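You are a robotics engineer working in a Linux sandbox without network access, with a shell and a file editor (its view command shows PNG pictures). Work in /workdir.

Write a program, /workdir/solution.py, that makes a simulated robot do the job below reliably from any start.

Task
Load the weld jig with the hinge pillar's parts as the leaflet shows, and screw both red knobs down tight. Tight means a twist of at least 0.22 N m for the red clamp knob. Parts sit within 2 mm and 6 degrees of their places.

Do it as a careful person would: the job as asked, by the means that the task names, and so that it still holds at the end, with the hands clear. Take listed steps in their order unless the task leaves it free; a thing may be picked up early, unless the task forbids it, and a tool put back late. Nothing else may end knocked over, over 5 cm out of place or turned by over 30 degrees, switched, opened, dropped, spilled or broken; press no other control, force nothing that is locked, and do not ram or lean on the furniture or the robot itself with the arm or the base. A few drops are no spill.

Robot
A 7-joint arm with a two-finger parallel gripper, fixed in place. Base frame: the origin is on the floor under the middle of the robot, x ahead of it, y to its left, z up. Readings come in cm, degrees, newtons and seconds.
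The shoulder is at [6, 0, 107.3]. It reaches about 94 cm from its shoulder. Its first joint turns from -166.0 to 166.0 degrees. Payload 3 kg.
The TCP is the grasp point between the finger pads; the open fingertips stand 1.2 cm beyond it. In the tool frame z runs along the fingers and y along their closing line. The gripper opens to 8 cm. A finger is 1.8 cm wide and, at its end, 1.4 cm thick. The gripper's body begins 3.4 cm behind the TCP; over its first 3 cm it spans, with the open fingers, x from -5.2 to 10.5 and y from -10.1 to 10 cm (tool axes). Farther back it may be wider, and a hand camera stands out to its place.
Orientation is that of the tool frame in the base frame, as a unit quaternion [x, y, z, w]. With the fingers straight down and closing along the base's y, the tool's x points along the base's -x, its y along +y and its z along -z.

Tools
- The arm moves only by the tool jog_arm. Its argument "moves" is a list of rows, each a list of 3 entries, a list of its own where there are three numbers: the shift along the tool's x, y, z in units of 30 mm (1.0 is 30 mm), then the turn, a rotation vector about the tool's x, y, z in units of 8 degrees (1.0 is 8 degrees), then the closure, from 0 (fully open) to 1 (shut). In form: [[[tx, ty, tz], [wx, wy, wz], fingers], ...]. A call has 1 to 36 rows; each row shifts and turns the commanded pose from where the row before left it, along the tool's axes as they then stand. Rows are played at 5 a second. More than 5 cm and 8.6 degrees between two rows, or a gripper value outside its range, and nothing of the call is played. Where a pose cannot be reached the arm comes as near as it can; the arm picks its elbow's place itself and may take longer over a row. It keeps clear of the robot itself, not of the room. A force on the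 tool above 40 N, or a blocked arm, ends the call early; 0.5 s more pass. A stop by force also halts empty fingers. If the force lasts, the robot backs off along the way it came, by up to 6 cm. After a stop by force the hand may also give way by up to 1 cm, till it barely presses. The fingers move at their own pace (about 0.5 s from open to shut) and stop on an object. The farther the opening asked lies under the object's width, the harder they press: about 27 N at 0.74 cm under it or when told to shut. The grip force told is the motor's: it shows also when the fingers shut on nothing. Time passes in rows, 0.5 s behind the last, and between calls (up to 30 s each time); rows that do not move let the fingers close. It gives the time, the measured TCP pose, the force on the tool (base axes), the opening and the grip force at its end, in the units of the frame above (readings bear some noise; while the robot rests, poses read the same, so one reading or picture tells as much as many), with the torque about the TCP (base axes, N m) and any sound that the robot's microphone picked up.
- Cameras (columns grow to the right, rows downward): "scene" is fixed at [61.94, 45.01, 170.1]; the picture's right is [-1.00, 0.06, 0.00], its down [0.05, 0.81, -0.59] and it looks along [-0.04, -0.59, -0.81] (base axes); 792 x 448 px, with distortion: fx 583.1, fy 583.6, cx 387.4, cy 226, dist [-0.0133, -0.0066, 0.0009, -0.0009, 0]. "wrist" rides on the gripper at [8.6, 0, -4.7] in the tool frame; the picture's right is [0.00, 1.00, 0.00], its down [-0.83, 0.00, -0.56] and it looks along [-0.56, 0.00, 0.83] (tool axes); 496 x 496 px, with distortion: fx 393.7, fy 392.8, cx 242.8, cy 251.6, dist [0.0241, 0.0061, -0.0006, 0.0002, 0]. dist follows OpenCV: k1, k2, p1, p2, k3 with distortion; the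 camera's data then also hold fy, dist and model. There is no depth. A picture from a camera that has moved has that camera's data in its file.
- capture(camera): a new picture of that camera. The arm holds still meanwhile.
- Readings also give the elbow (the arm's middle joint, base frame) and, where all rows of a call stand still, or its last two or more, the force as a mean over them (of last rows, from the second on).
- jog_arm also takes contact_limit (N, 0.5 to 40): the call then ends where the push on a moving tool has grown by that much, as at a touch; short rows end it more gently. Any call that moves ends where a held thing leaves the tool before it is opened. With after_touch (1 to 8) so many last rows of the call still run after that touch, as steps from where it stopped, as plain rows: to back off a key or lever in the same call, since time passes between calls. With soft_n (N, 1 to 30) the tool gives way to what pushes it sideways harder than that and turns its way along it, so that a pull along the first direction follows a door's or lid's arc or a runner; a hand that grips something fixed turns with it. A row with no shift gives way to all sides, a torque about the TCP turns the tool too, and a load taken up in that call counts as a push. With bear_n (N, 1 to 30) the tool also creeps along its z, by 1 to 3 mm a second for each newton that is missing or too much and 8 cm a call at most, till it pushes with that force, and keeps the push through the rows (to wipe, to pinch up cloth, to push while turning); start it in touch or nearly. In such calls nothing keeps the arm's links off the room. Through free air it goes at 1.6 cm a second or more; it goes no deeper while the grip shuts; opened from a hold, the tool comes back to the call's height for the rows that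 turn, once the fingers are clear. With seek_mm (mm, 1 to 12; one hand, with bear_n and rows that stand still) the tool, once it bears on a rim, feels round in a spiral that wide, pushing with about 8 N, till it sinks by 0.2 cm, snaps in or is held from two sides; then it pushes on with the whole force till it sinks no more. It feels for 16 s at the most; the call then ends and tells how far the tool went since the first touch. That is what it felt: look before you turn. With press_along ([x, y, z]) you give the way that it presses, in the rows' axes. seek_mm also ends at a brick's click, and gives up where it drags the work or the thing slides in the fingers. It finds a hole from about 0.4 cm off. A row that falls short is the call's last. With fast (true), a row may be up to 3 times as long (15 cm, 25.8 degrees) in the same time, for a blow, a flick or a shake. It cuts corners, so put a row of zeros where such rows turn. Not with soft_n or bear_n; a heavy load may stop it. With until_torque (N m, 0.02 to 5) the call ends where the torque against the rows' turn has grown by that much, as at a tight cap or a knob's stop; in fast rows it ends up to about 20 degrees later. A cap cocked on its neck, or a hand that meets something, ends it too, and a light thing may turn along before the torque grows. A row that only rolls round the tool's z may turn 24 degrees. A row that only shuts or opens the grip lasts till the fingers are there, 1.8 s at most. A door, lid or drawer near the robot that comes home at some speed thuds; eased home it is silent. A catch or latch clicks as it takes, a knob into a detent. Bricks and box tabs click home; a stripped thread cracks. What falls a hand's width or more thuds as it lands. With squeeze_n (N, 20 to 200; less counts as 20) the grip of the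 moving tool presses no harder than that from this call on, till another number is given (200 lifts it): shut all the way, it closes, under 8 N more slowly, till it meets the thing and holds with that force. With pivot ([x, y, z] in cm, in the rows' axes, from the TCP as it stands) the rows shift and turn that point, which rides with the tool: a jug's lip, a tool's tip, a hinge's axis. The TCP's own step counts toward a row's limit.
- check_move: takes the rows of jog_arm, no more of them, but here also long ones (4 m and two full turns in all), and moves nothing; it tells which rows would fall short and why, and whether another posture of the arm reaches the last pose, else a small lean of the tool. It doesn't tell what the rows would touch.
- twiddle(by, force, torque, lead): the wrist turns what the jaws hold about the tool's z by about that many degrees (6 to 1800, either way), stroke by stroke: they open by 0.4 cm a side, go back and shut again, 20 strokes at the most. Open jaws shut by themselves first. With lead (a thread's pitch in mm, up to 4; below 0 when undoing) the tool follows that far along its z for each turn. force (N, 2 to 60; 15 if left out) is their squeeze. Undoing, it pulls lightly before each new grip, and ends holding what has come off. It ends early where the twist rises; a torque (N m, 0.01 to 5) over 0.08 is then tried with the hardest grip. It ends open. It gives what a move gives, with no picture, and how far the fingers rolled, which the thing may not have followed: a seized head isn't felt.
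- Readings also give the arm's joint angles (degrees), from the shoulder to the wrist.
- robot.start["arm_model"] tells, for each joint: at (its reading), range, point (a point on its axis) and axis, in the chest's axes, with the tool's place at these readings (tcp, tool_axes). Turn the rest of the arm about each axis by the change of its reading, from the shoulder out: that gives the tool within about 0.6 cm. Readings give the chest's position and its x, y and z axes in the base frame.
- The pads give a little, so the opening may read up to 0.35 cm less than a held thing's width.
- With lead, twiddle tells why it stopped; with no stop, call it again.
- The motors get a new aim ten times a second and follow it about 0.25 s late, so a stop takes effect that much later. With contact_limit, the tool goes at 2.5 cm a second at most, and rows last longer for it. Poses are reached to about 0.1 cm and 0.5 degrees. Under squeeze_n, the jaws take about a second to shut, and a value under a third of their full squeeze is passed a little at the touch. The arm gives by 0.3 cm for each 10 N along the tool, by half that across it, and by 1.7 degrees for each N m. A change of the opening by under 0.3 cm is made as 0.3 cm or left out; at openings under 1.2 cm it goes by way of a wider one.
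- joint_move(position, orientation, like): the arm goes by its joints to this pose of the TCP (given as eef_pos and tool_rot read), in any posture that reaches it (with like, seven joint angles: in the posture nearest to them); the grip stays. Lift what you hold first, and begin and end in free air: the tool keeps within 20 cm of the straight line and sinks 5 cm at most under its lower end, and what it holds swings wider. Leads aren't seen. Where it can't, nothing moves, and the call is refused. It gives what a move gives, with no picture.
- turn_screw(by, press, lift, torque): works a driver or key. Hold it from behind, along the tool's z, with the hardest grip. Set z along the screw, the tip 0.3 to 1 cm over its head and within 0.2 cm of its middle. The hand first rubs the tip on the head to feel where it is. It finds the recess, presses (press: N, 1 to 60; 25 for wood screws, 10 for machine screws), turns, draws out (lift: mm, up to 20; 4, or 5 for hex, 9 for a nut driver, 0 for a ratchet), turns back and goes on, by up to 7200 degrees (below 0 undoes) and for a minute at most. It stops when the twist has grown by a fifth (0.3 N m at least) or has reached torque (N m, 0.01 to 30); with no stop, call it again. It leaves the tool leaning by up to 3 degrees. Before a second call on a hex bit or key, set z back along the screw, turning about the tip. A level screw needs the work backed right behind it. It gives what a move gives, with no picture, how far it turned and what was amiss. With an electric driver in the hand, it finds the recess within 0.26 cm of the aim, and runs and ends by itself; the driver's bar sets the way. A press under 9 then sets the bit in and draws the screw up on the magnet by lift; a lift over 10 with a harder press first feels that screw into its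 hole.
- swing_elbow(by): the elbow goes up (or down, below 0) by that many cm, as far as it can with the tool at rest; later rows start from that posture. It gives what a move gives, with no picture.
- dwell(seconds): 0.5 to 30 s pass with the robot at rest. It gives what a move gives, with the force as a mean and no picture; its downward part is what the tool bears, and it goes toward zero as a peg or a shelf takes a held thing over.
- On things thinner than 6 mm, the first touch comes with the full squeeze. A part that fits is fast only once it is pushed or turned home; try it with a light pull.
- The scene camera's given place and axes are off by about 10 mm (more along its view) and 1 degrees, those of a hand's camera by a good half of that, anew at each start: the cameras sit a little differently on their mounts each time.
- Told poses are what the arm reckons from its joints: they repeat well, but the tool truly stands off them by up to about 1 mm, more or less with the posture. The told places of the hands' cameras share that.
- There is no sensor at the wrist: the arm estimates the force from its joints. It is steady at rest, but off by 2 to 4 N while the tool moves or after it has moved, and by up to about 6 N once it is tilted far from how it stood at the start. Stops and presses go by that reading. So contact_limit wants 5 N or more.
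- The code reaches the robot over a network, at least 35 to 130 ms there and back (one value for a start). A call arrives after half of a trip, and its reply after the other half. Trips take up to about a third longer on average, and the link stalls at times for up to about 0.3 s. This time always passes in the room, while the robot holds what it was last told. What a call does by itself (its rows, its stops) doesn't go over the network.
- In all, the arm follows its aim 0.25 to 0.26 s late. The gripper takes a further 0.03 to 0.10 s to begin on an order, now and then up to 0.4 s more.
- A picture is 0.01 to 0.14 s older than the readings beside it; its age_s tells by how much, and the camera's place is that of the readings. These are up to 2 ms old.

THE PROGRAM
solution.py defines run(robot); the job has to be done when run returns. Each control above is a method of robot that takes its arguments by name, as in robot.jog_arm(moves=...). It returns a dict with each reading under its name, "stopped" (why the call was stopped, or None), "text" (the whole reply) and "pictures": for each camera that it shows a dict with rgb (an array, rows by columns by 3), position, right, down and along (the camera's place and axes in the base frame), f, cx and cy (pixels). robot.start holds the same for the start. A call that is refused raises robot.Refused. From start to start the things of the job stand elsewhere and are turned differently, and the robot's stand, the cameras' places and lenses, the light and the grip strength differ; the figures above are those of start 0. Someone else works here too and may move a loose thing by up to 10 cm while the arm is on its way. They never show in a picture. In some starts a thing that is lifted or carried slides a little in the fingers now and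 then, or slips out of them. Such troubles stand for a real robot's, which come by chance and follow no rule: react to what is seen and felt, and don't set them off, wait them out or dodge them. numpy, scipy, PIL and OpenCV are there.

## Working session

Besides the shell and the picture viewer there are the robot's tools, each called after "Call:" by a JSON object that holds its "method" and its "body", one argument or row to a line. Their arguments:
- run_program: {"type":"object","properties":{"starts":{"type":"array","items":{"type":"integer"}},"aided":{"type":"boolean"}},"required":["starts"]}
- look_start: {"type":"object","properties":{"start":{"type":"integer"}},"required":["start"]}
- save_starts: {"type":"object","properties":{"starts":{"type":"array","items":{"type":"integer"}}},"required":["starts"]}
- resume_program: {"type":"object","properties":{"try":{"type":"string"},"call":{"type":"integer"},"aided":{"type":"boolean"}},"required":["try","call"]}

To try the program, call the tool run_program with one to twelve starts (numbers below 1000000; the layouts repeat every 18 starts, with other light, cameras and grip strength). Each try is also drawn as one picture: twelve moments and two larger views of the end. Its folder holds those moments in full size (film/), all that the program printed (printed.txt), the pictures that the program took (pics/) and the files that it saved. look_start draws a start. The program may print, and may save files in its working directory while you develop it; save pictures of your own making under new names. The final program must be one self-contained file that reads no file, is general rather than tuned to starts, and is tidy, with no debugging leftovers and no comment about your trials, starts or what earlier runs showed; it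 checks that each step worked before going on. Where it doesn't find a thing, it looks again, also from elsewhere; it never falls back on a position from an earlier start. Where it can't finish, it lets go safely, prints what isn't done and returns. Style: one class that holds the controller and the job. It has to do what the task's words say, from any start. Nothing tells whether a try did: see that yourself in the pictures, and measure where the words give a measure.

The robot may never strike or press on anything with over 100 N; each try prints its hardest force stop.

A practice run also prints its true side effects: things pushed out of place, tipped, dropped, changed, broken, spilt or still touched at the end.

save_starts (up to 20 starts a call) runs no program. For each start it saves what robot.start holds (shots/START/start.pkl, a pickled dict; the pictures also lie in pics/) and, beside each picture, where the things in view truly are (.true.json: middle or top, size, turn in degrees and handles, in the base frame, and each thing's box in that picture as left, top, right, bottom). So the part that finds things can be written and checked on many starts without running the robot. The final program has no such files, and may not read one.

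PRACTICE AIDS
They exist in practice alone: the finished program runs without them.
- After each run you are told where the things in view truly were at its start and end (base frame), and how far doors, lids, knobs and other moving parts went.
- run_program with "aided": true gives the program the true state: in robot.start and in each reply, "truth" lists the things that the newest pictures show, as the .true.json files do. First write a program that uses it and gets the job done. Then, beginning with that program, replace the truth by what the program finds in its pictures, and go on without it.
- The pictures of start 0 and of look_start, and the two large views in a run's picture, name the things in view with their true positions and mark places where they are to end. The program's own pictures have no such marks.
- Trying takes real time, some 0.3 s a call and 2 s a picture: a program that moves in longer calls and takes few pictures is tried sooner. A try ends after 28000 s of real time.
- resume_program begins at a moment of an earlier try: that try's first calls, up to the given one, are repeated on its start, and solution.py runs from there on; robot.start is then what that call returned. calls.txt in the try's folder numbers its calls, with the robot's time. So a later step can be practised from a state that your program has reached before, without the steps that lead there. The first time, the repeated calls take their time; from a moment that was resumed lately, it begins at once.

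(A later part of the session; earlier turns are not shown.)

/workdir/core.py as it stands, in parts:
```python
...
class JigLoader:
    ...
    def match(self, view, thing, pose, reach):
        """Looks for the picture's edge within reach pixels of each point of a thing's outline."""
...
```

Call:
{"method": "run_program", "body": {
  "starts": [0,3,5,7,10,14],
  "aided": true
}}

```text
start 0: the program ran to its end; ended at 591 s after 338 calls; force stops 0; side effects: none; picture: runs/015_start0/film.png
truly, at the start (base frame, cm): long pillar channel middle [77.4, -5.3, 75.5], turned -45.0 degrees; black hinge plate middle [28.2, -42.1, 75.1], turned -29.0 degrees; brown bulkhead middle [91.8, 7.3, 75.3], turned -161.0 degrees; crush tube middle [42.7, -15.2, 76.1], turned 147.0 degrees; yellow clamp bridge middle [72.6, -28.9, 75.3], turned -64.0 degrees; black hinge plate middle [22.5, -60.0, 75.1], turned -51.0 degrees; brown bulkhead middle [83.9, 4.7, 75.3], turned -140.0 degrees; crush tube middle [36.6, -30.7, 76.1], turned -134.0 degrees; yellow clamp bridge middle [37.8, -50.5, 75.3], turned -161.0 degrees; round weld nut middle [39.2, -22.3, 74.6], turned 42.0 degrees; round weld nut middle [55.4, -4.8, 74.6], turned -27.0 degrees; round weld nut middle [54.8, -11.8, 74.6], turned -133.0 degrees; round weld nut middle [64.7, -5.3, 74.6], turned -152.0 degrees; short closing plate middle [15.0, -48.6, 75.3], turned 51.0 degrees; black saddle bracket middle [31.4, -54.6, 74.8], turned -131.0 degrees; red clamp knob middle [27.1, -31.4, 75.2], turned -173.0 degrees
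truly, at the end (base frame, cm): long pillar channel middle [57.6, -26.5, 77.7], turned 45.0 degrees; black hinge plate middle [49.9, -34.2, 77.5], turned -135.0 degrees; brown bulkhead middle [56.4, -27.7, 77.7], turned -135.0 degrees; crush tube middle [54.6, -13.8, 74.9], turned 65.0 degrees; yellow clamp bridge middle [72.6, -28.9, 75.3], turned -64.0 degrees; black hinge plate middle [65.3, -18.8, 77.5], turned 45.0 degrees; brown bulkhead middle [58.8, -25.2, 77.7], turned 45.0 degrees; crush tube middle [61.8, -22.4, 78.4], turned -73.0 degrees; yellow clamp bridge middle [37.8, -50.5, 75.3], turned -161.0 degrees; round weld nut middle [51.2, -35.1, 77.3], turned 13.0 degrees; round weld nut middle [64.0, -17.8, 77.3], turned -87.0 degrees; round weld nut middle [49.0, -32.9, 77.3], turned -149.0 degrees; round weld nut middle [66.2, -20.1, 77.3], turned -152.0 degrees; short closing plate middle [15.0, -48.6, 75.3], turned 51.0 degrees; black saddle bracket middle [31.4, -54.6, 74.8], turned -131.0 degrees; red clamp knob middle [27.1, -31.4, 75.2], turned -173.0 degrees
STOP #81 stopped in row 4: the held thing left the tool; the commanded pose is now the measured one
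check_hold False #82 hinge plate [0.4s]
travel False #82 hinge plate [0.4s]
insert False #82 [0.4s]
check_hold False #83 hinge plate [0.7s]
forget hinge plate #86 at [ 28.8 -41.5  81.9] [0.0s]
stage bulkhead #209 [7.8s]
STOP #260 stopped in row 9: the held thing left the tool; the commanded pose is now the measured one
check_hold False #260 tube [0.0s]
travel False #260 tube [0.0s]
insert False #260 [0.0s]
check_hold False #260 tube [0.0s]
forget tube #263 at [ 57.5 -20.8  84.6] [0.0s]
Not done: not fitted: tube, closing plate, saddle, bridge, knob.
end 338 calls 105 pics 77 s cpu

start 3: the program ran to its end; ended at 864 s after 604 calls; force stops 0; side effects: none; picture: runs/015_start3/film.png
truly, at the start (base frame, cm): long pillar channel middle [26.7, 59.2, 75.5], turned 51.0 degrees; black hinge plate middle [79.2, -3.9, 75.1], turned 6.0 degrees; crush tube middle [50.0, 17.0, 76.1], turned 164.0 degrees; yellow clamp bridge middle [58.0, 54.9, 75.3], turned -110.0 degrees; black hinge plate middle [76.5, 28.9, 75.1], turned -30.0 degrees; brown bulkhead middle [10.4, 63.7, 75.3], turned -121.0 degrees; crush tube middle [40.8, 31.4, 76.1], turned 0.0 degrees; yellow clamp bridge middle [86.9, 31.9, 75.3], turned -133.0 degrees; round weld nut middle [37.8, 75.2, 74.6], turned 109.0 degrees; round weld nut middle [69.5, 40.8, 74.6], turned -146.0 degrees; round weld nut middle [41.7, 60.3, 74.6], turned 172.0 degrees; round weld nut middle [66.1, 43.0, 74.6], turned -129.0 degrees; short closing plate middle [69.4, 15.8, 75.3], turned 55.0 degrees; black saddle bracket middle [82.4, 8.4, 74.8], turned -116.0 degrees; red clamp knob middle [57.0, 8.7, 75.2], turned -163.0 degrees; red clamp knob middle [88.6, 21.9, 75.2], turned 87.0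 degrees
truly, at the end (base frame, cm): long pillar channel middle [51.3, 40.0, 77.7], turned 135.0 degrees; black hinge plate middle [58.9, 32.2, 77.5], turned -45.0 degrees; crush tube middle [50.0, 17.0, 76.1], turned 164.0 degrees; yellow clamp bridge middle [58.0, 54.9, 75.3], turned -110.0 degrees; black hinge plate middle [80.7, 25.4, 75.1], turned -33.0 degrees; crush tube middle [40.8, 31.4, 76.1], turned 0.0 degrees; yellow clamp bridge middle [86.9, 31.9, 75.3], turned -133.0 degrees; round weld nut middle [69.5, 40.8, 74.6], turned -146.0 degrees; round weld nut middle [66.1, 43.0, 74.6], turned -129.0 degrees; short closing plate middle [69.4, 15.8, 75.3], turned 55.0 degrees; black saddle bracket middle [82.4, 8.4, 74.8], turned -116.0 degrees; red clamp knob middle [57.0, 8.7, 75.2], turned -163.0 degrees; red clamp knob middle [88.6, 21.9, 75.2], turned 87.0 degrees; marker pen middle [114.5, 35.4, 74.9], turned -60.0 degrees; leaflet middle [73.7, 63.3, 87.3], turned -52.0 degrees
ower False #239 hinge plate [0.2s]
check_hold False #246 hinge plate [0.2s]
lower False #246 hinge plate [0.3s]
insert False #247 [3.6s]
check_hold False #274 hinge plate [0.2s]
lower False #274 hinge plate [0.2s]
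check_hold False #281 hinge plate [0.2s]
lower False #281 hinge plate [0.2s]
lower False #287 hinge plate [0.4s]
lower False #293 hinge plate [0.4s]
check_hold False #300 hinge plate [0.2s]
lower False #300 hinge plate [0.2s]
check_hold False #307 hinge plate [0.2s]
lower False #307 hinge plate [0.2s]
insert False #308 [3.1s]
check_hold False #335 hinge plate [0.2s]
lower False #335 hinge plate [0.2s]
check_hold False #342 hinge plate [0.2s]
lower False #342 hinge plate [0.2s]
check_hold False #349 hinge plate [0.2s]
lower False #349 hinge plate [0.3s]
lower False #355 hinge plate [0.4s]
check_hold False #362 hinge plate [0.2s]
lower False #362 hinge plate [0.2s]
check_hold False #369 hinge plate [0.2s]
lower False #369 hinge plate [0.2s]
insert False #370 [3.5s]
check_hold False #397 hinge plate [0.2s]
lower False #397 hinge plate [0.2s]
check_hold False #404 hinge plate [0.2s]
lower False #404 hinge plate [0.2s]
lower False #410 hinge plate [0.5s]
lower False #416 hinge plate [0.4s]
check_hold False #423 hinge plate [0.2s]
lower False #423 hinge plate [0.2s]
check_hold False #430 hinge plate [0.3s]
lower False #430 hinge plate [0.3s]
insert False #431 [3.7s]
lower False #457 hinge plate [0.5s]
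lower False #463 hinge plate [0.4s]
lower False #469 hinge plate [0.5s]
has_room False #471 hinge plate [0.0s]
insert False #471 [2.5s]
check_hold False #498 hinge plate [0.2s]
lower False #498 hinge plate [0.2s]
lower False #504 hinge plate [0.4s]
lower False #510 hinge plate [0.4s]
lower False #516 hinge plate [0.3s]
check_hold False #523 hinge plate [0.2s]
lower False #523 hinge plate [0.3s]
check_hold False #530 hinge plate [0.3s]
lower False #530 hinge plate [0.3s]
insert False #531 [3.9s]
check_hold False #558 hinge plate [0.2s]
lower False #558 hinge plate [0.2s]
check_hold False #565 hinge plate [0.3s]
lower False #565 hinge plate [0.3s]
lower False #571 hinge plate [0.5s]
check_hold False #578 hinge plate [0.2s]
lower False #578 hinge plate [0.2s]
check_hold False #585 hinge plate [0.3s]
lower False #585 hinge plate [0.3s]
check_hold False #592 hinge plate [0.3s]
lower False #592 hinge plate [0.3s]
insert False #593 [3.7s]
Not done: not fitted: hinge plate, nut, bulkhead, tube, closing plate, saddle, bridge, knob.
end 604 calls 174 pics 62 s cpu

start 5: the program ran to its end; ended at 1416 s after 1052 calls; force stops 0; side effects: none; picture: runs/015_start5/film.png
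truly, at the start (base frame, cm): long pillar channel middle [16.7, 66.9, 75.5], turned 48.0 degrees; black hinge plate middle [66.6, 6.7, 75.1], turned -43.0 degrees; brown bulkhead middle [-5.0, 70.0, 75.3], turned 27.0 degrees; crush tube middle [18.2, 47.8, 76.1], turned 102.0 degrees; yellow clamp bridge middle [40.5, 60.3, 75.3], turned 48.0 degrees; black hinge plate middle [69.1, 19.2, 75.1], turned -35.0 degrees; brown bulkhead middle [9.1, 81.5, 75.3], turned -100.0 degrees; crush tube middle [61.8, 27.3, 76.1], turned -126.0 degrees; yellow clamp bridge middle [62.4, 34.5, 75.3], turned 138.0 degrees; round weld nut middle [7.4, 49.6, 74.6], turned 16.0 degrees; round weld nut middle [29.4, 38.4, 74.6], turned 144.0 degrees; round weld nut middle [23.8, 39.8, 74.6], turned -143.0 degrees; round weld nut middle [37.4, 30.9, 74.6], turned 150.0 degrees; short closing plate middle [50.0, 20.2, 75.3], turned -9.0 degrees; black saddle bracket middle [84.8, 34.1, 74.8], turned -154.0 degrees; red clamp knob middle [67.8, 28.3, 75.2], turned 86.0 degrees
truly, at the end (base frame, cm): long pillar channel middle [37.1, 47.0, 77.7], turned 135.0 degrees; black hinge plate middle [29.4, 54.7, 77.5], turned 135.0 degrees; brown bulkhead middle [18.1, 62.8, 75.3], turned 49.0 degrees; crush tube middle [18.2, 47.8, 76.1], turned 102.0 degrees; black hinge plate middle [44.8, 39.3, 77.5], turned -45.0 degrees; brown bulkhead middle [38.3, 45.8, 77.7], turned -45.0 degrees; yellow clamp bridge middle [62.4, 34.5, 75.3], turned 138.0 degrees; round weld nut middle [28.4, 53.4, 77.3], turned -173.0 degrees; round weld nut middle [43.4, 38.4, 77.3], turned 165.0 degrees; short closing plate middle [50.0, 20.2, 75.3], turned -9.0 degrees; black saddle bracket middle [84.8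, 34.1, 74.8], turned -154.0 degrees; leaflet middle [55.2, 73.0, 87.3], turned -41.0 degrees
#591 bulkhead [0.3s]
lower False #591 bulkhead [0.3s]
check_hold False #598 bulkhead [0.2s]
lower False #598 bulkhead [0.2s]
insert False #599 [3.3s]
check_hold False #624 bulkhead [0.2s]
lower False #624 bulkhead [0.2s]
check_hold False #631 bulkhead [0.2s]
lower False #631 bulkhead [0.2s]
check_hold False #637 bulkhead [0.2s]
lower False #637 bulkhead [0.2s]
check_hold False #643 bulkhead [0.2s]
lower False #643 bulkhead [0.2s]
check_hold False #650 bulkhead [0.2s]
lower False #650 bulkhead [0.2s]
check_hold False #657 bulkhead [0.2s]
lower False #657 bulkhead [0.3s]
insert False #658 [3.1s]
STOP #660 stopped in row 18: the held thing left the tool; the commanded pose is now the measured one
check_hold False #661 bulkhead [0.4s]
travel False #661 bulkhead [0.5s]
forget bulkhead #664 at [ 7.8 62.3 85.7] [0.0s]
lower False #681 bulkhead [0.3s]
lower False #687 bulkhead [0.3s]
lower False #693 bulkhead [0.2s]
lower False #699 bulkhead [0.3s]
lower False #705 bulkhead [0.3s]
lower False #711 bulkhead [0.2s]
insert False #712 [3.4s]
lower False #736 bulkhead [0.4s]
lower False #742 bulkhead [0.3s]
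lower False #748 bulkhead [0.3s]
lower False #754 bulkhead [0.2s]
lower False #760 bulkhead [0.3s]
lower False #766 bulkhead [0.3s]
insert False #767 [4.0s]
lower False #791 bulkhead [0.3s]
lower False #797 bulkhead [0.3s]
lower False #803 bulkhead [0.4s]
lower False #809 bulkhead [0.4s]
lower False #815 bulkhead [0.4s]
lower False #821 bulkhead [0.3s]
insert False #822 [4.0s]
lower False #846 bulkhead [0.3s]
lower False #852 bulkhead [0.3s]
lower False #858 bulkhead [0.3s]
lower False #864 bulkhead [0.3s]
lower False #870 bulkhead [0.3s]
lower False #876 bulkhead [0.3s]
insert False #877 [4.0s]
lower False #901 bulkhead [0.2s]
lower False #907 bulkhead [0.4s]
lower False #913 bulkhead [0.4s]
lower False #919 bulkhead [0.4s]
lower False #925 bulkhead [0.2s]
lower False #931 bulkhead [0.3s]
insert False #932 [4.3s]
lower False #956 bulkhead [0.3s]
lower False #962 bulkhead [0.4s]
lower False #968 bulkhead [0.3s]
lower False #974 bulkhead [0.5s]
lower False #980 bulkhead [0.4s]
lower False #986 bulkhead [0.3s]
insert False #987 [4.5s]
lower False #1011 bulkhead [0.5s]
lower False #1017 bulkhead [0.4s]
lower False #1023 bulkhead [0.3s]
lower False #1029 bulkhead [0.4s]
lower False #1035 bulkhead [0.4s]
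lower False #1041 bulkhead [0.4s]
insert False #1042 [4.5s]
Not done: not fitted: bulkhead, tube, closing plate, saddle, bridge, knob.
end 1052 calls 310 pics 121 s cpu

start 7: the program ran to its end; ended at 945 s after 400 calls; force stops 0; side effects: none; picture: runs/015_start7/film.png
truly, at the start (base frame, cm): long pillar channel middle [14.4, 66.3, 75.5], turned -142.0 degrees; black hinge plate middle [76.5, 20.3, 75.1], turned -171.0 degrees; brown bulkhead middle [-8.5, 67.7, 75.3], turned 46.0 degrees; crush tube middle [62.7, 24.1, 76.1], turned 154.0 degrees; yellow clamp bridge middle [41.9, 65.7, 75.3], turned 45.0 degrees; black hinge plate middle [65.9, 18.5, 75.1], turned -132.0 degrees; brown bulkhead middle [-0.3, 84.2, 75.3], turned -101.0 degrees; crush tube middle [38.4, 23.2, 76.1], turned 135.0 degrees; yellow clamp bridge middle [68.8, 36.5, 75.3], turned -113.0 degrees; round weld nut middle [27.9, 84.5, 74.6], turned -24.0 degrees; round weld nut middle [20.3, 40.8, 74.6], turned 164.0 degrees; round weld nut middle [48.5, 17.6, 74.6], turned -175.0 degrees; round weld nut middle [16.9, 44.0, 74.6], turned -9.0 degrees; short closing plate middle [54.7, 28.5, 75.3], turned 44.0 degrees; black saddle bracket middle [66.6, 3.0, 74.8], turned 100.0 degrees; red clamp knob middle [51.1, 53.8, 75.2], turned 67.0 degrees
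truly, at the end (base frame, cm): long pillar channel middle [37.1, 47.0, 77.7], turned -45.0 degrees; black hinge plate middle [29.5, 54.7, 77.5], turned 135.0 degrees; yellow clamp bridge middle [33.0, 51.1, 80.6], turned -45.0 degrees; black hinge plate middle [44.8, 39.4, 77.5], turned -45.0 degrees; crush tube middle [33.0, 51.2, 78.4], turned -150.0 degrees; yellow clamp bridge middle [41.2, 42.9, 80.6], turned -45.0 degrees; round weld nut middle [28.5, 53.4, 77.3], turned -54.0 degrees; round weld nut middle [45.8, 40.6, 77.3], turned 119.0 degrees; round weld nut middle [43.5, 38.4, 77.3], turned -130.0 degrees; round weld nut middle [30.7, 55.6, 77.3], turned -24.0 degrees; short closing plate middle [37.1, 47.0, 80.4], turned 135.0 degrees; black saddle bracket middle [37.2, 46.9, 80.1], turned 135.0 degrees; red clamp knob middle [33.0, 51.1, 83.1], turned 20.0 degrees; red clamp knob middle [41.2, 42.9, 83.1], turned -97.0 degrees; leaflet middle [60.0, 70.9, 87.3], turned -48.0 degrees
stage bulkhead #191 [9.0s]
The jig is loaded and both knobs are tight.
end 400 calls 103 pics 59 s cpu

start 10: the program ran to its end; ended at 1157 s after 551 calls; force stops 0; side effects: none; picture: runs/015_start10/film.png
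truly, at the start (base frame, cm): long pillar channel middle [72.9, -13.9, 75.5], turned 124.0 degrees; black hinge plate middle [5.1, -61.8, 75.1], turned -145.0 degrees; brown bulkhead middle [88.7, 0.6, 75.3], turned 52.0 degrees; crush tube middle [49.8, -57.6, 76.1], turned -61.0 degrees; yellow clamp bridge middle [63.3, -42.1, 75.3], turned -12.0 degrees; black hinge plate middle [11.8, -69.9, 75.1], turned 45.0 degrees; brown bulkhead middle [93.5, -12.6, 75.3], turned 45.0 degrees; crush tube middle [39.8, -28.2, 76.1], turned 108.0 degrees; yellow clamp bridge middle [53.4, -49.4, 75.3], turned -31.0 degrees; round weld nut middle [59.2, -36.9, 74.6], turned 134.0 degrees; round weld nut middle [34.8, -23.4, 74.6], turned 143.0 degrees; round weld nut middle [27.9, -43.1, 74.6], turned -90.0 degrees; round weld nut middle [67.1, -34.3, 74.6], turned 104.0 degrees; short closing plate middle [23.2, -56.6, 75.3], turned 22.0 degrees; black saddle bracket middle [38.0, -62.5, 74.8], turned -154.0 degrees; red clamp knob middle [46.7, -73.1, 75.2], turned -16.0 degrees
truly, at the end (base frame, cm): long pillar channel middle [50.6, -33.6, 77.7], turned -135.0 degrees; black hinge plate middle [42.8, -41.3, 77.5], turned -135.0 degrees; crush tube middle [46.4, -37.7, 78.4], turned 15.0 degrees; yellow clamp bridge middle [54.7, -29.5, 80.6], turned 45.0 degrees; black hinge plate middle [58.3, -25.9, 77.5], turned 45.0 degrees; yellow clamp bridge middle [46.5, -37.7, 80.6], turned 45.0 degrees; round weld nut middle [41.9, -39.9, 77.3], turned 149.0 degrees; round weld nut middle [44.2, -42.2, 77.3], turned -105.0 degrees; short closing plate middle [50.6, -33.6, 80.4], turned 45.0 degrees; black saddle bracket middle [50.6, -33.6, 80.1], turned -135.0 degrees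; red clamp knob middle [46.5, -37.7, 83.1], turned 3.0 degrees; red clamp knob middle [54.7, -29.5, 83.1], turned -30.0 degrees; leaflet middle [74.2, -57.0, 87.3], turned -134.0 degrees
lower False #147 nut [0.5s]
lower False #153 nut [0.3s]
lower False #160 nut [0.3s]
check_hold False #167 nut [0.4s]
lower False #167 nut [0.4s]
check_hold False #174 nut [0.4s]
lower False #174 nut [0.4s]
lower False #181 nut [0.4s]
insert False #182 [4.2s]
check_hold False #227 nut [0.4s]
lower False #227 nut [0.5s]
check_hold False #234 nut [0.2s]
lower False #234 nut [0.2s]
lower False #240 nut [0.3s]
check_hold False #247 nut [0.2s]
lower False #247 nut [0.2s]
check_hold False #254 nut [0.2s]
lower False #254 nut [0.2s]
lower False #260 nut [0.2s]
insert False #261 [3.1s]
stage bulkhead #333 [7.9s]
stage knob #519 [2.4s]
start_thread False #535 knob [0.0s]
The jig is loaded and both knobs are tight.
end 551 calls 145 pics 75 s cpu

start 14: the program ran to its end; ended at 387 s after 261 calls; force stops 0; side effects: none; picture: runs/015_start14/film.png
truly, at the start (base frame, cm): long pillar channel middle [22.6, 78.1, 75.5], turned 29.0 degrees; black hinge plate middle [47.9, 25.3, 75.1], turned -16.0 degrees; brown bulkhead middle [3.1, 80.5, 75.3], turned 140.0 degrees; crush tube middle [40.1, 36.1, 76.1], turned 79.0 degrees; yellow clamp bridge middle [54.2, 59.0, 75.3], turned 150.0 degrees; black hinge plate middle [74.9, 43.1, 75.1], turned -131.0 degrees; brown bulkhead middle [3.3, 68.2, 75.3], turned -89.0 degrees; crush tube middle [59.1, 13.6, 76.1], turned 0.0 degrees; yellow clamp bridge middle [27.2, 42.3, 75.3], turned 43.0 degrees; round weld nut middle [17.8, 55.6, 74.6], turned -106.0 degrees; round weld nut middle [37.1, 73.0, 74.6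], turned 52.0 degrees; round weld nut middle [31.8, 34.4, 74.6], turned -23.0 degrees; round weld nut middle [21.4, 49.9, 74.6], turned 48.0 degrees; short closing plate middle [62.2, 34.4, 75.3], turned -135.0 degrees; black saddle bracket middle [66.9, 10.1, 74.8], turned 35.0 degrees; red clamp knob middle [75.7, 27.7, 75.2], turned 86.0 degrees
truly, at the end (base frame, cm): long pillar channel middle [40.7, 50.5, 77.7], turned 135.0 degrees; black hinge plate middle [48.3, 42.8, 77.5], turned -45.0 degrees; brown bulkhead middle [3.1, 80.5, 75.3], turned 140.0 degrees; crush tube middle [40.1, 36.1, 76.1], turned 79.0 degrees; yellow clamp bridge middle [54.2, 59.0, 75.3], turned 150.0 degrees; black hinge plate middle [33.0, 58.2, 77.5], turned 135.0 degrees; brown bulkhead middle [3.3, 68.2, 75.3], turned -89.0 degrees; crush tube middle [59.1, 13.6, 76.1], turned 0.0 degrees; yellow clamp bridge middle [27.2, 42.3, 75.3], turned 43.0 degrees; round weld nut middle [21.8, 53.5, 74.6], turned -114.0 degrees; round weld nut middle [37.1, 73.0, 74.6], turned 55.0 degrees; round weld nut middle [49.3, 44.2, 77.3], turned -52.0 degrees; round weld nut middle [34.3, 59.2, 77.3], turned 33.0 degrees; short closing plate middle [62.2, 34.4, 75.3], turned -135.0 degrees; black saddle bracket middle [66.9, 10.1, 74.8], turned 35.0 degrees; red clamp knob middle [75.7, 27.7, 75.2], turned 86.0 degrees
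STOP #59 stopped in row 25: the held thing left the tool; the commanded pose is now the measured one
STOP #122 stopped in row 5: the held thing left the tool; the commanded pose is now the measured one
check_hold False #122 nut [0.0s]
travel False #122 nut [0.0s]
insert False #122 [0.0s]
check_hold False #122 nut [0.0s]
forget nut #125 at [21.3 53.9 82.4] [0.0s]
check_hold False #163 nut [0.2s]
lower False #163 nut [0.2s]
check_hold False #170 nut [0.2s]
lower False #170 nut [0.2s]
check_hold False #177 nut [0.3s]
lower False #177 nut [0.3s]
lower False #183 nut [0.3s]
check_hold False #190 nut [0.1s]
lower False #190 nut [0.2s]
check_hold False #197 nut [0.2s]
lower False #197 nut [0.2s]
insert False #198 [3.0s]
forget nut #210 at [21.8 53.7 74. ] [0.0s]
pick nut False #210 [0.3s]
forget nut #215 at [21.8 53.6 74. ] [0.0s]
pick nut False #215 [0.3s]
forget nut #220 at [21.8 53.7 74. ] [0.0s]
pick nut False #220 [0.3s]
forget nut #225 at [21.8 53.7 74. ] [0.0s]
pick nut False #225 [0.3s]
forget nut #230 at [21.8 53.7 74. ] [0.0s]
pick nut False #230 [0.3s]
forget nut #235 at [21.8 53.7 74. ] [0.0s]
pick nut False #235 [0.3s]
forget nut #240 at [21.8 53.7 74. ] [0.0s]
pick nut False #240 [0.3s]
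forget nut #245 at [21.8 53.7 74. ] [0.0s]
pick nut False #245 [0.2s]
forget nut #250 at [21.8 53.7 74. ] [0.0s]
pick nut False #250 [0.3s]
forget nut #255 at [21.8 53.7 74. ] [0.0s]
pick nut False #255 [0.2s]
forget nut #260 at [21.8 53.7 74. ] [0.0s]
pick nut False #260 [0.2s]
Not done: not fitted: nut, bulkhead, tube, closing plate, saddle, bridge, knob.
end 261 calls 81 pics 57 s cpu
```

```bash
cd /workdir; cat > lg.sh <<'EOF'
#!/bin/bash
# lg.sh RUN from to : compact log between call numbers
awk -v a=$2 -v b=$3 '{ if (match($0,/^  #[0-9]+/)) n=substr($0,4,RLENGTH-3)+0; if (n>=a && n<=b) print }' runs/$1/verbose.txt | sed "s/{'moves': \([0-9]*\), 'contact_limit': 7}/f\1/; s/{'moves': \([0-9]*\)}/m\1/; s/ jog_arm//; s/ q\[[^]]*\]//; s/stopped in row/ROW/; s/the force on the tool changed.*/touch/; s/ \[[0-9.]*s\]$//; s/  */ /g; s/ t[0-9.]* p/ /; s/jig-frame/J/; s/truth-est/te/; s/locate //; s/ share//" | cut -c1-${4:-210}
EOF
chmod +x lg.sh; for s in 0 3 5 7 10 14; do echo == $s; grep -n -v '^  ' runs/015_start$s/verbose.txt | grep -v -E 'lower False|check_hold False' | cut -c1-90 | head -12; done; ./lg.sh 015_start3 68 100
```

```text
== 0
157:STOP #81 stopped in row 4: the held thing left the tool; the commanded pose is now the
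163:travel False #82 hinge plate [0.4s]
164:insert False #82 [0.4s]
172:forget hinge plate #86 at [ 28.8 -41.5  81.9] [0.0s]
425:stage bulkhead #209 [7.8s]
526:STOP #260 stopped in row 9: the held thing left the tool; the commanded pose is now th
529:travel False #260 tube [0.0s]
530:insert False #260 [0.0s]
535:forget tube #263 at [ 57.5 -20.8  84.6] [0.0s]
688:Not done: not fitted: tube, closing plate, saddle, bridge, knob.
689:end 338 calls 105 pics 77 s cpu
== 3
214:insert False #100 [3.0s]
239:forget hinge plate #113 at [76.3 28.9 73.9] [0.0s]
240:pick hinge plate False #113 [0.2s]
363:insert False #166 [3.3s]
541:insert False #247 [3.6s]
678:insert False #308 [3.1s]
817:insert False #370 [3.5s]
954:insert False #431 [3.7s]
1041:has_room False #471 hinge plate [0.0s]
1042:insert False #471 [2.5s]
1177:insert False #531 [3.9s]
1316:insert False #593 [3.7s]
== 5
155:forget hinge plate #80 at [66.5  6.9 77. ] [0.0s]
156:pick hinge plate False #80 [0.8s]
250:has_room False #121 hinge plate [0.0s]
251:insert False #121 [2.6s]
287:STOP #141 stopped in row 9: the held thing left the tool; the commanded pose is now th
293:travel False #142 hinge plate [0.5s]
294:insert False #142 [0.5s]
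302:forget hinge plate #146 at [58.8 14.5 86.2] [0.0s]
428:insert False #200 [2.8s]
532:has_room False #246 hinge plate [0.0s]
533:insert False #246 [2.7s]
652:has_room False #298 hinge plate [0.0s]
== 7
385:stage bulkhead #191 [9.0s]
803:The jig is loaded and both knobs are tight.
804:end 400 calls 103 pics 59 s cpu
== 10
380:insert False #182 [4.2s]
554:insert False #261 [3.1s]
699:stage bulkhead #333 [7.9s]
1072:stage knob #519 [2.4s]
1104:start_thread False #535 knob [0.0s]
1132:The jig is loaded and both knobs are tight.
1133:end 551 calls 145 pics 75 s cpu
== 14
112:STOP #59 stopped in row 25: the held thing left the tool; the commanded pose is now th
243:STOP #122 stopped in row 5: the held thing left the tool; the commanded pose is now th
246:travel False #122 nut [0.0s]
247:insert False #122 [0.0s]
252:forget nut #125 at [21.3 53.9 82.4] [0.0s]
416:insert False #198 [3.0s]
440:forget nut #210 at [21.8 53.7 74. ] [0.0s]
441:pick nut False #210 [0.3s]
452:forget nut #215 at [21.8 53.6 74. ] [0.0s]
453:pick nut False #215 [0.3s]
464:forget nut #220 at [21.8 53.7 74. ] [0.0s]
465:pick nut False #220 [0.3s]
 #68 m1 [43.07, 51.03, 82.26] F[1.0, -1.4, -1.2] gap 0.29 21.6 
 #69 f4 [43.12, 50.98, 80.53] F[2.3, -0.2, -0.2] gap 0.29 21.8 
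 felt True [ 0.03 0.02 0.02 0.08 0. -0.18]
 #70 f7 [43.05, 50.95, 79.31] F[1.8, -0.4, -0.4] gap 0.29 21.9 
 felt True [-0.05 -0.01 0.01 0.02 -0.15 -0.17]
 #71 f3 [43.08, 50.95, 78.51] F[-0.7, -2.1, -0.4] gap 0.29 22.0 
 felt True [-0.04 0.01 -0.04 -0.14 0.02 0.11]
 #72 look ['check_hold', 'g']
 hinge plate 0.00 moved [0. 0. 0. 0. 0. 0.] J [-10.57 -0.04 2.46 -0.23 -0.31 179.89] te [0. 0.09 0.11] yaw 0.2 tilt 0
 hinge plate 0.06 moved [-0.37 -0.04 -0.04 0.16 -4.45 0.52] J [-10.61 -0.39 2.6 -0.18 6.66 179.22] te [ 0.21 0.25 -0.02] yaw 0.8 tilt 0
check_hold False #72 hinge plate
lower False #72 hinge plate
 #73 m8 [43.14, 50.94, 82.19] F[2.5, -0.7, -1.2] gap 0.29 22.1 
 #74 look ['check_hold', 'g']
 hinge plate 0.65 moved [-0.09 -0. 0.05 0.05 0.07 0.05] J [-10.53 -0.1 6.14 -0.22 -0.66 179.96] te [0.12 0.17 0.13] yaw 0.1 tilt 0
 check_hold True #74 hinge plate
 has_room True #74 hinge plate
 #75 m1 [43.24, 50.98, 82.25] F[1.6, -0.8, -1.2] gap 0.29 21.8 
 #76 f4 [43.26, 50.98, 80.5] F[1.8, 0.0, 0.2] gap 0.29 22.1 
 felt True [ 0.02 0. 0.06 -0.1 0.16 -0.05]
 #77 f7 [43.13, 51.01, 79.74] F[-0.8, -2.1, -0.3] gap 0.29 21.9 ROW 7: touch
 felt False [-0.18 -0.11 -0.4 0.14 -0.27 0.4 ]
 #78 look ['check_hold', 'g']
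 hinge plate 0.45 moved [-0.1 -0.01 -0. 0.31 0.19 0.14] J [-10.61 -0.08 3.72 0.32 -0.16 179.4 ] te [0.16 0.19 0.06] yaw -0.3 tilt 0
 hinge plate 0.46 moved [-0.13 0. 0.02 0.25 0.18 0.12] J [-10.6 -0.12 3.7 0.24 -0.14 179.44] te [0.17 0.23 0.07] yaw -0.3 tilt 0
 check_hold True #78 hinge plate
lower False #78 hinge plate
 #79 m5 [43.26, 50.99, 82.17] F[3.1, -0.2, -1.2] gap 0.29 22.0 
 #80 look ['check_hold', 'g']
 hinge plate 0.67 moved [-0.1 0. 0.04 -0.07 -0.05 0.02] J [-10.49 0.02 6.11 -0.19 0.12 179.71] te [0.1 0.21 0.16] yaw -0.6 tilt 0
 check_hold True #80 hinge plate
 has_room True #80 hinge plate
 #81 m1 [43.15, 51.16, 82.2] F[1.8, -1.0, -1.1] gap 0.29 22.5 
 #82 f4 [43.18, 51.14, 80.59] F[1.6, -0.9, -0.3] gap 0.29 22.2 
 felt True [ 0.05 0.07 -0.04 -0.09 -0.2 -0.2 ]
 #83 f7 [43.02, 51.01, 79.4] F[1.7, -4.2, 1.8] gap 0.29 22.2 
 felt True [-0.16 0.05 -0.05 -0.16 0.01 -0.04]
 #84 f3 [43.07, 51.0, 78.38] F[-0.5, -5.9, -0.8] gap 0.29 22.1 ROW 3: touch
 felt False [-0.09 0.09 0.11 0.09 -0.52 0.14]
 #85 look ['check_hold', 'g']
 hinge plate 0.00 moved [ 0. 0. 0. -0. 0. 0.] J [-10.65 -0.05 2.37 -0.01 0.41 179.79] te [0.06 0.14 0.11] yaw 0.3 tilt 0
 hinge plate 0.00 moved [ 0. 0. 0. -0. 0. 0.] J [-10.65 -0.05 2.37 -0.01 0.41 179.79] te [0.06 0.14 0.11] yaw 0.3 tilt 0
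check_hold False #85 hinge plate
lower False #85 hinge plate
 #86 m8 [43.12, 51.23, 82.28] F[2.5, -1.1, -0.7] gap 0.29 22.0 
 #87 look ['check_hold', 'g']
 hinge plate 0.67 moved [-0.11 0. 0.03 -0.2 -0.15 -0. ] J [-10.78 0.08 6.21 -0. -0.55 179.85] te [0.17 0.17 0.07] yaw 0.3 tilt 0
 check_hold True #87 hinge plate
 has_room True #87 hinge plate
 #88 m1 [42.94, 51.03, 82.23] F[2.5, -0.5, -0.9] gap 0.29 21.8 
 #89 f4 [42.83, 51.0, 80.51] F[1.8, 0.1, 0.6] gap 0.29 21.5 
 felt True [-0.03 -0.08 0.06 -0.23 0.12 -0.29]
 #90 f7 [42.98, 50.95, 79.33] F[1.9, -1.6, 0.2] gap 0.27 21.2 
 felt True [ 0.02 0.06 -0.03 -0.02 0.06 0.2 ]
 #91 f3 [42.96, 50.94, 78.45] F[4.1, -1.4, -0.1] gap 0.27 22.0 
 felt True [ 0.01 0.06 0.01 -0.07 -0.2 -0.05]
 #92 look ['check_hold', 'g']
 hinge plate 0.00 moved [0. 0. 0. 0. 0. 0.] J [ -10.64 -0.11 2.42 0.13 0.01 -179.91] te [-0. 0.09 0.16] yaw 0.0 tilt 0
 hinge plate 0.00 moved [0. 0. 0. 0. 0. 0.] J [ -10.64 -0.11 2.42 0.13 0.01 -179.91] te [-0. 0.09 0.16] yaw 0.0 tilt 0
check_hold False #92 hinge plate
lower False #92 hinge plate
 #93 m8 [42.9, 50.98, 82.2] F[1.9, -1.1, -2.3] gap 0.27 21.9 
 #94 look ['check_hold', 'g']
 hinge plate 0.68 moved [-0.09 0. 0.02 -0.15 -0.13 -0.05] J [ -10.73 -0.25 6.16 0.17 -0.27 -179.97] te [0.16 0.23 0.12] yaw 0.1 tilt 0
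 check_hold True #94 hinge plate
 has_room True #94 hinge plate
 #95 m1 [43.05, 50.85, 82.15] F[1.1, -0.6, -1.1] gap 0.29 22.4 
 #96 f4 [43.1, 50.84, 80.53] F[2.2, -0.7, 0.0] gap 0.29 22.4 
 felt True [ 0.04 -0.01 0.02 0.26 0.19 -0.09]
 #97 f7 [43.05, 50.87, 79.4] F[0.7, 1.9, 0.1] gap 0.29 22.0 
 felt True [-0.01 -0.07 -0.09 0.35 0.24 -0.21]
 #98 f3 [43.05, 50.91, 78.46] F[1.9, 3.1, 1.4] gap 0.29 22.1 
 felt True [ 0.04 -0.1 -0.01 -0.01 -0.05 -0.06]
 #99 look ['check_hold', 'g']
 hinge plate 0.00 moved [ 0. 0. 0. 0. -0. 0.] J [ -10.57 -0.11 2.4 0.14 0.21 -179.82] te [0.05 0.15 0.07] yaw -0.1 tilt 0
 hinge plate 0.07 moved [-0.24 0. -0.23 -0.04 -3. 0.04] J [ -10.57 -0.29 2.69 0.22 -4.5 -179.8 ] te [ 0.13 0.23 -0.21] yaw -0.0 tilt 0
check_hold False #99 hinge plate
lower False #99 hinge plate
 #100 m8 [43.14, 50.8, 82.17] F[1.5, -1.1, -0.8] gap 0.29 22.0 
insert False #100
```

```bash
cd /workdir; ./lg.sh 015_start5 66 80 170; echo ...; ./lg.sh 015_start5 92 101 170; echo ...;  ./lg.sh 015_start5 136 146 170;  echo ...; ./lg.sh 015_start5 672 682 170
```

```text
 #66 m5 [48.13, 38.84, 81.43] F[-0.5, 1.9, 1.8] gap 1.26 0.0 
 #67 m2 [48.5, 39.18, 85.4] F[-1.4, 0.9, 1.9] gap 1.26 0.0 
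 #68 look ['inspect', 'g']
 hinge plate 0.82 moved [-0.01 -0.03 -0.02 0.38 -0.3 -0.01] J [10.61 -0.02 2.33 0.48 0.06 -0.01] te [-0.1 -0.03 0.07] yaw 0.1 tilt 0
 inspect hinge plate True #68
 plan hinge plate r 60.8 cost 1.52 tcp [ 2.95 -2. 2.05] pick [217. -11. 10.] put [157. -11. 11.] [0.6 0.36 0.33 0.6 ]
 #69 m1 [48.52, 39.2, 85.44] F[-1.2, 1.0, 2.0] gap 1.56 0.2 
 #70 m14 [66.26, 11.37, 84.0] F[-1.0, 0.4, 1.3] gap 1.56 0.0 
 travel True #70 
 #71 look ['pick', 'g']
 hinge plate 0.58 moved [ 0.15 -0.28 -0. 0. 0. 0.07] J [ 49.13 -7.64 0. 0. -0. -178.18] te [ 0.24 -0.34 -0. ] yaw 0.2 tilt 0
 #72 m3 [65.7, 10.39, 80.1] F[-0.6, 1.2, 1.0] gap 1.56 0.1 
 #73 f8 [65.68, 10.34, 76.85] F[-0.6, 1.2, 2.1] gap 1.56 0.1 
 felt True [ 0. 0.02 0.02 0.18 -0.14 0.21]
 #74 f4 [65.69, 10.37, 76.13] F[-0.3, -0.1, 3.5] gap 1.56 0.1 
 felt True [-0. 0.03 -0.07 -0.29 0.15 -0. ]
 #75 m1 [65.68, 10.37, 76.11] F[-0.2, 0.0, 2.4] gap 0.0 27.2 
 #76 m5 [65.66, 10.39, 79.13] F[-0.4, 0.3, 2.1] gap 0.0 27.5 
 #77 look ['check_hold', 'g']
 hinge plate 0.39 moved [ 0.27 0.04 0.6 -2.45 -0.64 -0.67] J [ 49.04 -8.02 2.5 -4.42 0.82 -177.69] te [ 0.54 -0.09 -2.52] yaw -0.2 tilt 0
 hinge plate 0.41 moved [ 0.14 -0.09 0.91 0.31 -0.73 0.1 ] J [ 49.17 -7.97 2.17 0.02 1.05 -177.78] te [ 0.45 -0.07 -2.17] yaw -0.2 tilt 0
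check_hold False #77 hinge plate
 #78 m1 [65.67, 10.39, 79.12] F[-0.4, 0.3, 2.1] gap 1.29 0.1 
 #79 m5 [65.63, 10.28, 82.07] F[-1.2, 1.7, 1.2] gap 1.29 0.2 
 #80 m2 [65.99, 10.7, 85.97] F[0.0, 1.3, 1.1] gap 1.29 0.0 
forget hinge plate #80 at [66.5 6.9 77. ]
pick hinge plate False #80
...
 #92 m36 [31.39, 55.07, 88.06] F[-1.2, -0.2, -0.1] gap 0.27 34.9 
 #93 m4 [29.28, 58.17, 82.3] F[-1.0, 0.1, 1.1] gap 0.27 35.1 
 travel True #93 hinge plate
 #94 look ['check_hold', 'g']
 hinge plate 0.68 moved [ 0.06 0.03 0.07 0.13 2.03 -0.02] J [-10.49 0.33 6.18 -0.04 -3.28 179.7 ] te [-0.07 0.04 0.02] yaw 0.3 tilt 2
 check_hold True #94 hinge plate
 has_room True #94 hinge plate
 #95 m1 [29.07, 58.07, 82.29] F[0.3, 1.3, 1.6] gap 0.27 34.9 
 #96 f4 [28.99, 58.03, 80.59] F[0.1, 0.3, -0.1] gap 0.27 34.4 
 felt True [-0.03 0. 0.01 0.13 -0.04 0.24]
 #97 f7 [29.0, 57.98, 79.33] F[-0.7, -2.3, 0.9] gap 0.27 35.1 
 felt True [-0.05 0.04 0.03 0.05 -0.3 -0.16]
 #98 f3 [29.01, 57.99, 78.41] F[-2.3, -1.6, -0.3] gap 0.27 34.9 
 felt True [-0.02 0.04 0.09 0. -0.09 0.1 ]
 #99 look ['check_hold', 'g']
 hinge plate 0.00 moved [ 0. 0. 0. -0. 0. -0.] J [-10.58 -0.04 2.38 -0.08 0.12 179.99] te [-0.08 0.01 0.02] yaw 0.1 tilt 0
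 hinge plate 0.00 moved [ 0. 0. 0. -0. 0. -0.] J [-10.58 -0.04 2.38 -0.08 0.12 179.99] te [-0.08 0.01 0.02] yaw 0.1 tilt 0
check_hold False #99 hinge plate
lower False #99 hinge plate
 #100 m8 [28.98, 58.11, 82.25] F[0.1, -1.1, -0.5] gap 0.27 35.4 
 #101 look ['check_hold', 'g']
 hinge plate 0.66 moved [-0.05 0.01 0.03 -0.29 -0.05 -0.07] J [ -10.65 -0.03 6.19 0.34 0.06 -179.79] te [-0.03 0.16 0.01] yaw -0.1 tilt 0
 check_hold True #101 hinge plate
 has_room True #101 hinge plate
...
 #136 f8 [70.18, 6.6, 76.72] F[1.1, 0.8, 2.0] gap 1.56 0.1 
 felt True [-0.07 0.04 -0.02 0.18 -0.12 0.03]
 #137 f4 [70.13, 6.49, 75.92] F[-0.3, -0.4, 0.6] gap 1.56 0.0 
 felt True [ 0.04 -0. 0.01 -0.25 0.06 -0.14]
 #138 m1 [70.13, 6.49, 75.92] F[-0.3, -0.4, 0.3] gap 0.27 35.3 
 #139 m5 [70.16, 6.48, 78.9] F[-0.4, 1.2, -1.3] gap 0.27 34.8 
 #140 look ['check_hold', 'g']
 hinge plate 0.74 moved [-0.05 0.03 0.06 -0.38 -0.61 -0.23] J [49. -7.22 2.92 0.55 0.7 0.18] te [-0.13 0.03 0.09] yaw -0.1 tilt 0
 check_hold True #140 hinge plate
 pick hinge plate True #140
STOP #141 ROW 9: the held thing left the tool; the commanded pose is now the measured one
 #141 m36 [62.15, 15.35, 88.04] F[0.6, 1.1, 2.6] gap 0.0 27.5 ROW 9: the held thing left the tool; the commanded pose is ['heard: thud']
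 #142 look ['check_hold', 'g']
 hinge plate 0.19 moved [-0.28 0.02 0.07 -0.01 -1.88 1.18] J [38.04 -7.53 12.03 7.02 6.62 28.54] te [ 0.63 -0.55 -11.9 ] yaw -4.9 tilt 2
 hinge plate 0.18 moved [-0.41 0.06 0.21 -0.48 -3.68 0.69] J [37.94 -7.46 11.88 8.64 7.64 28.83] te [ 0.65 -0.64 -11.74] yaw -5.3 tilt 2
check_hold False #142 hinge plate
travel False #142 hinge plate
insert False #142
 #143 look ['check_hold', 'g']
 hinge plate 0.19 moved [-0.31 0.02 0.12 -0.13 -2.31 1.01] J [38.02 -7.52 11.97 7.41 6.97 28.53] te [ 0.64 -0.57 -11.83] yaw -4.9 tilt 2
 hinge plate 0.17 moved [-0.44 0.06 0.25 -0.5 -4.31 0.5 ] J [37.92 -7.45 11.82 9.25 7.95 28.84] te [ 0.66 -0.65 -11.68] yaw -5.4 tilt 2
check_hold False #143 hinge plate
 #144 m1 [62.17, 15.35, 88.03] F[-0.2, 1.3, 2.2] gap 1.29 0.0 
 #145 m5 [62.11, 15.36, 90.99] F[-0.1, 0.2, 1.6] gap 1.29 0.1 
 #146 m2 [62.35, 15.56, 95.03] F[-1.1, 0.0, 0.8] gap 1.29 0.1 
forget hinge plate #146 at [58.8 14.5 86.2]
...
 #672 f4 [15.26, 63.09, 76.11] F[0.6, 2.1, 1.2] gap 1.59 0.0 
 felt True [ 0.02 0.03 -0.04 0.03 0.15 0.13]
 #673 m1 [15.26, 63.08, 76.11] F[0.8, 2.0, 1.3] gap 0.18 34.7 
 #674 m5 [15.24, 63.07, 79.08] F[1.8, 2.4, 2.6] gap 0.18 34.8 
 #675 look ['check_hold', 'g']
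 bulkhead 0.67 moved [-0.12 0.05 0.2 -0.46 -0.56 -0.22] J [-25.04 -2.69 2.75 -0.74 0.15 -85.15] te [-0.08 -0.06 0.25] yaw 88.2 tilt 90
 check_hold True #675 bulkhead
 pick bulkhead True #675
 #676 m24 [36.46, 50.56, 82.53] F[-0.6, 2.4, 1.5] gap 0.18 35.1 
 travel True #676 bulkhead
 #677 look ['check_hold', 'g']
 bulkhead 0.59 moved [-0.03 -0.01 0.05 0. -0.44 0.05] J [ -1.63 0.06 6.15 -0.22 0.75 -179.65] te [-0.13 -0.04 0.35] yaw -58.3 tilt 90
 check_hold True #677 bulkhead
 has_room True #677 bulkhead
 #678 m1 [36.56, 50.49, 82.5] F[-0.2, 1.4, -0.2] gap 0.18 34.9 
 #679 f5 [36.52, 50.49, 80.26] F[1.0, 0.8, 0.8] gap 0.18 34.9 
 felt True [-0.02 -0.05 -0.01 0.21 -0.2 0.33]
 #680 f7 [36.51, 50.5, 79.65] F[0.0, 0.5, 2.2] gap 0.18 34.7 ROW 7: touch
 felt False [ 0.16 -0.04 -0.63 0.22 -0.2 0.22]
 #681 look ['check_hold', 'g']
 bulkhead 0.62 moved [-0.06 -0.02 0.05 0.28 0.19 0.14] J [ -1.54 0.1 3.28 -0.89 0.04 179.8 ] te [-0.22 -0.02 0.32] yaw -24.7 tilt 89
 check_hold True #681 bulkhead
lower False #681 bulkhead
 #682 m6 [36.56, 50.48, 82.49] F[0.9, 0.1, 0.4] gap 0.18 35.4 
```

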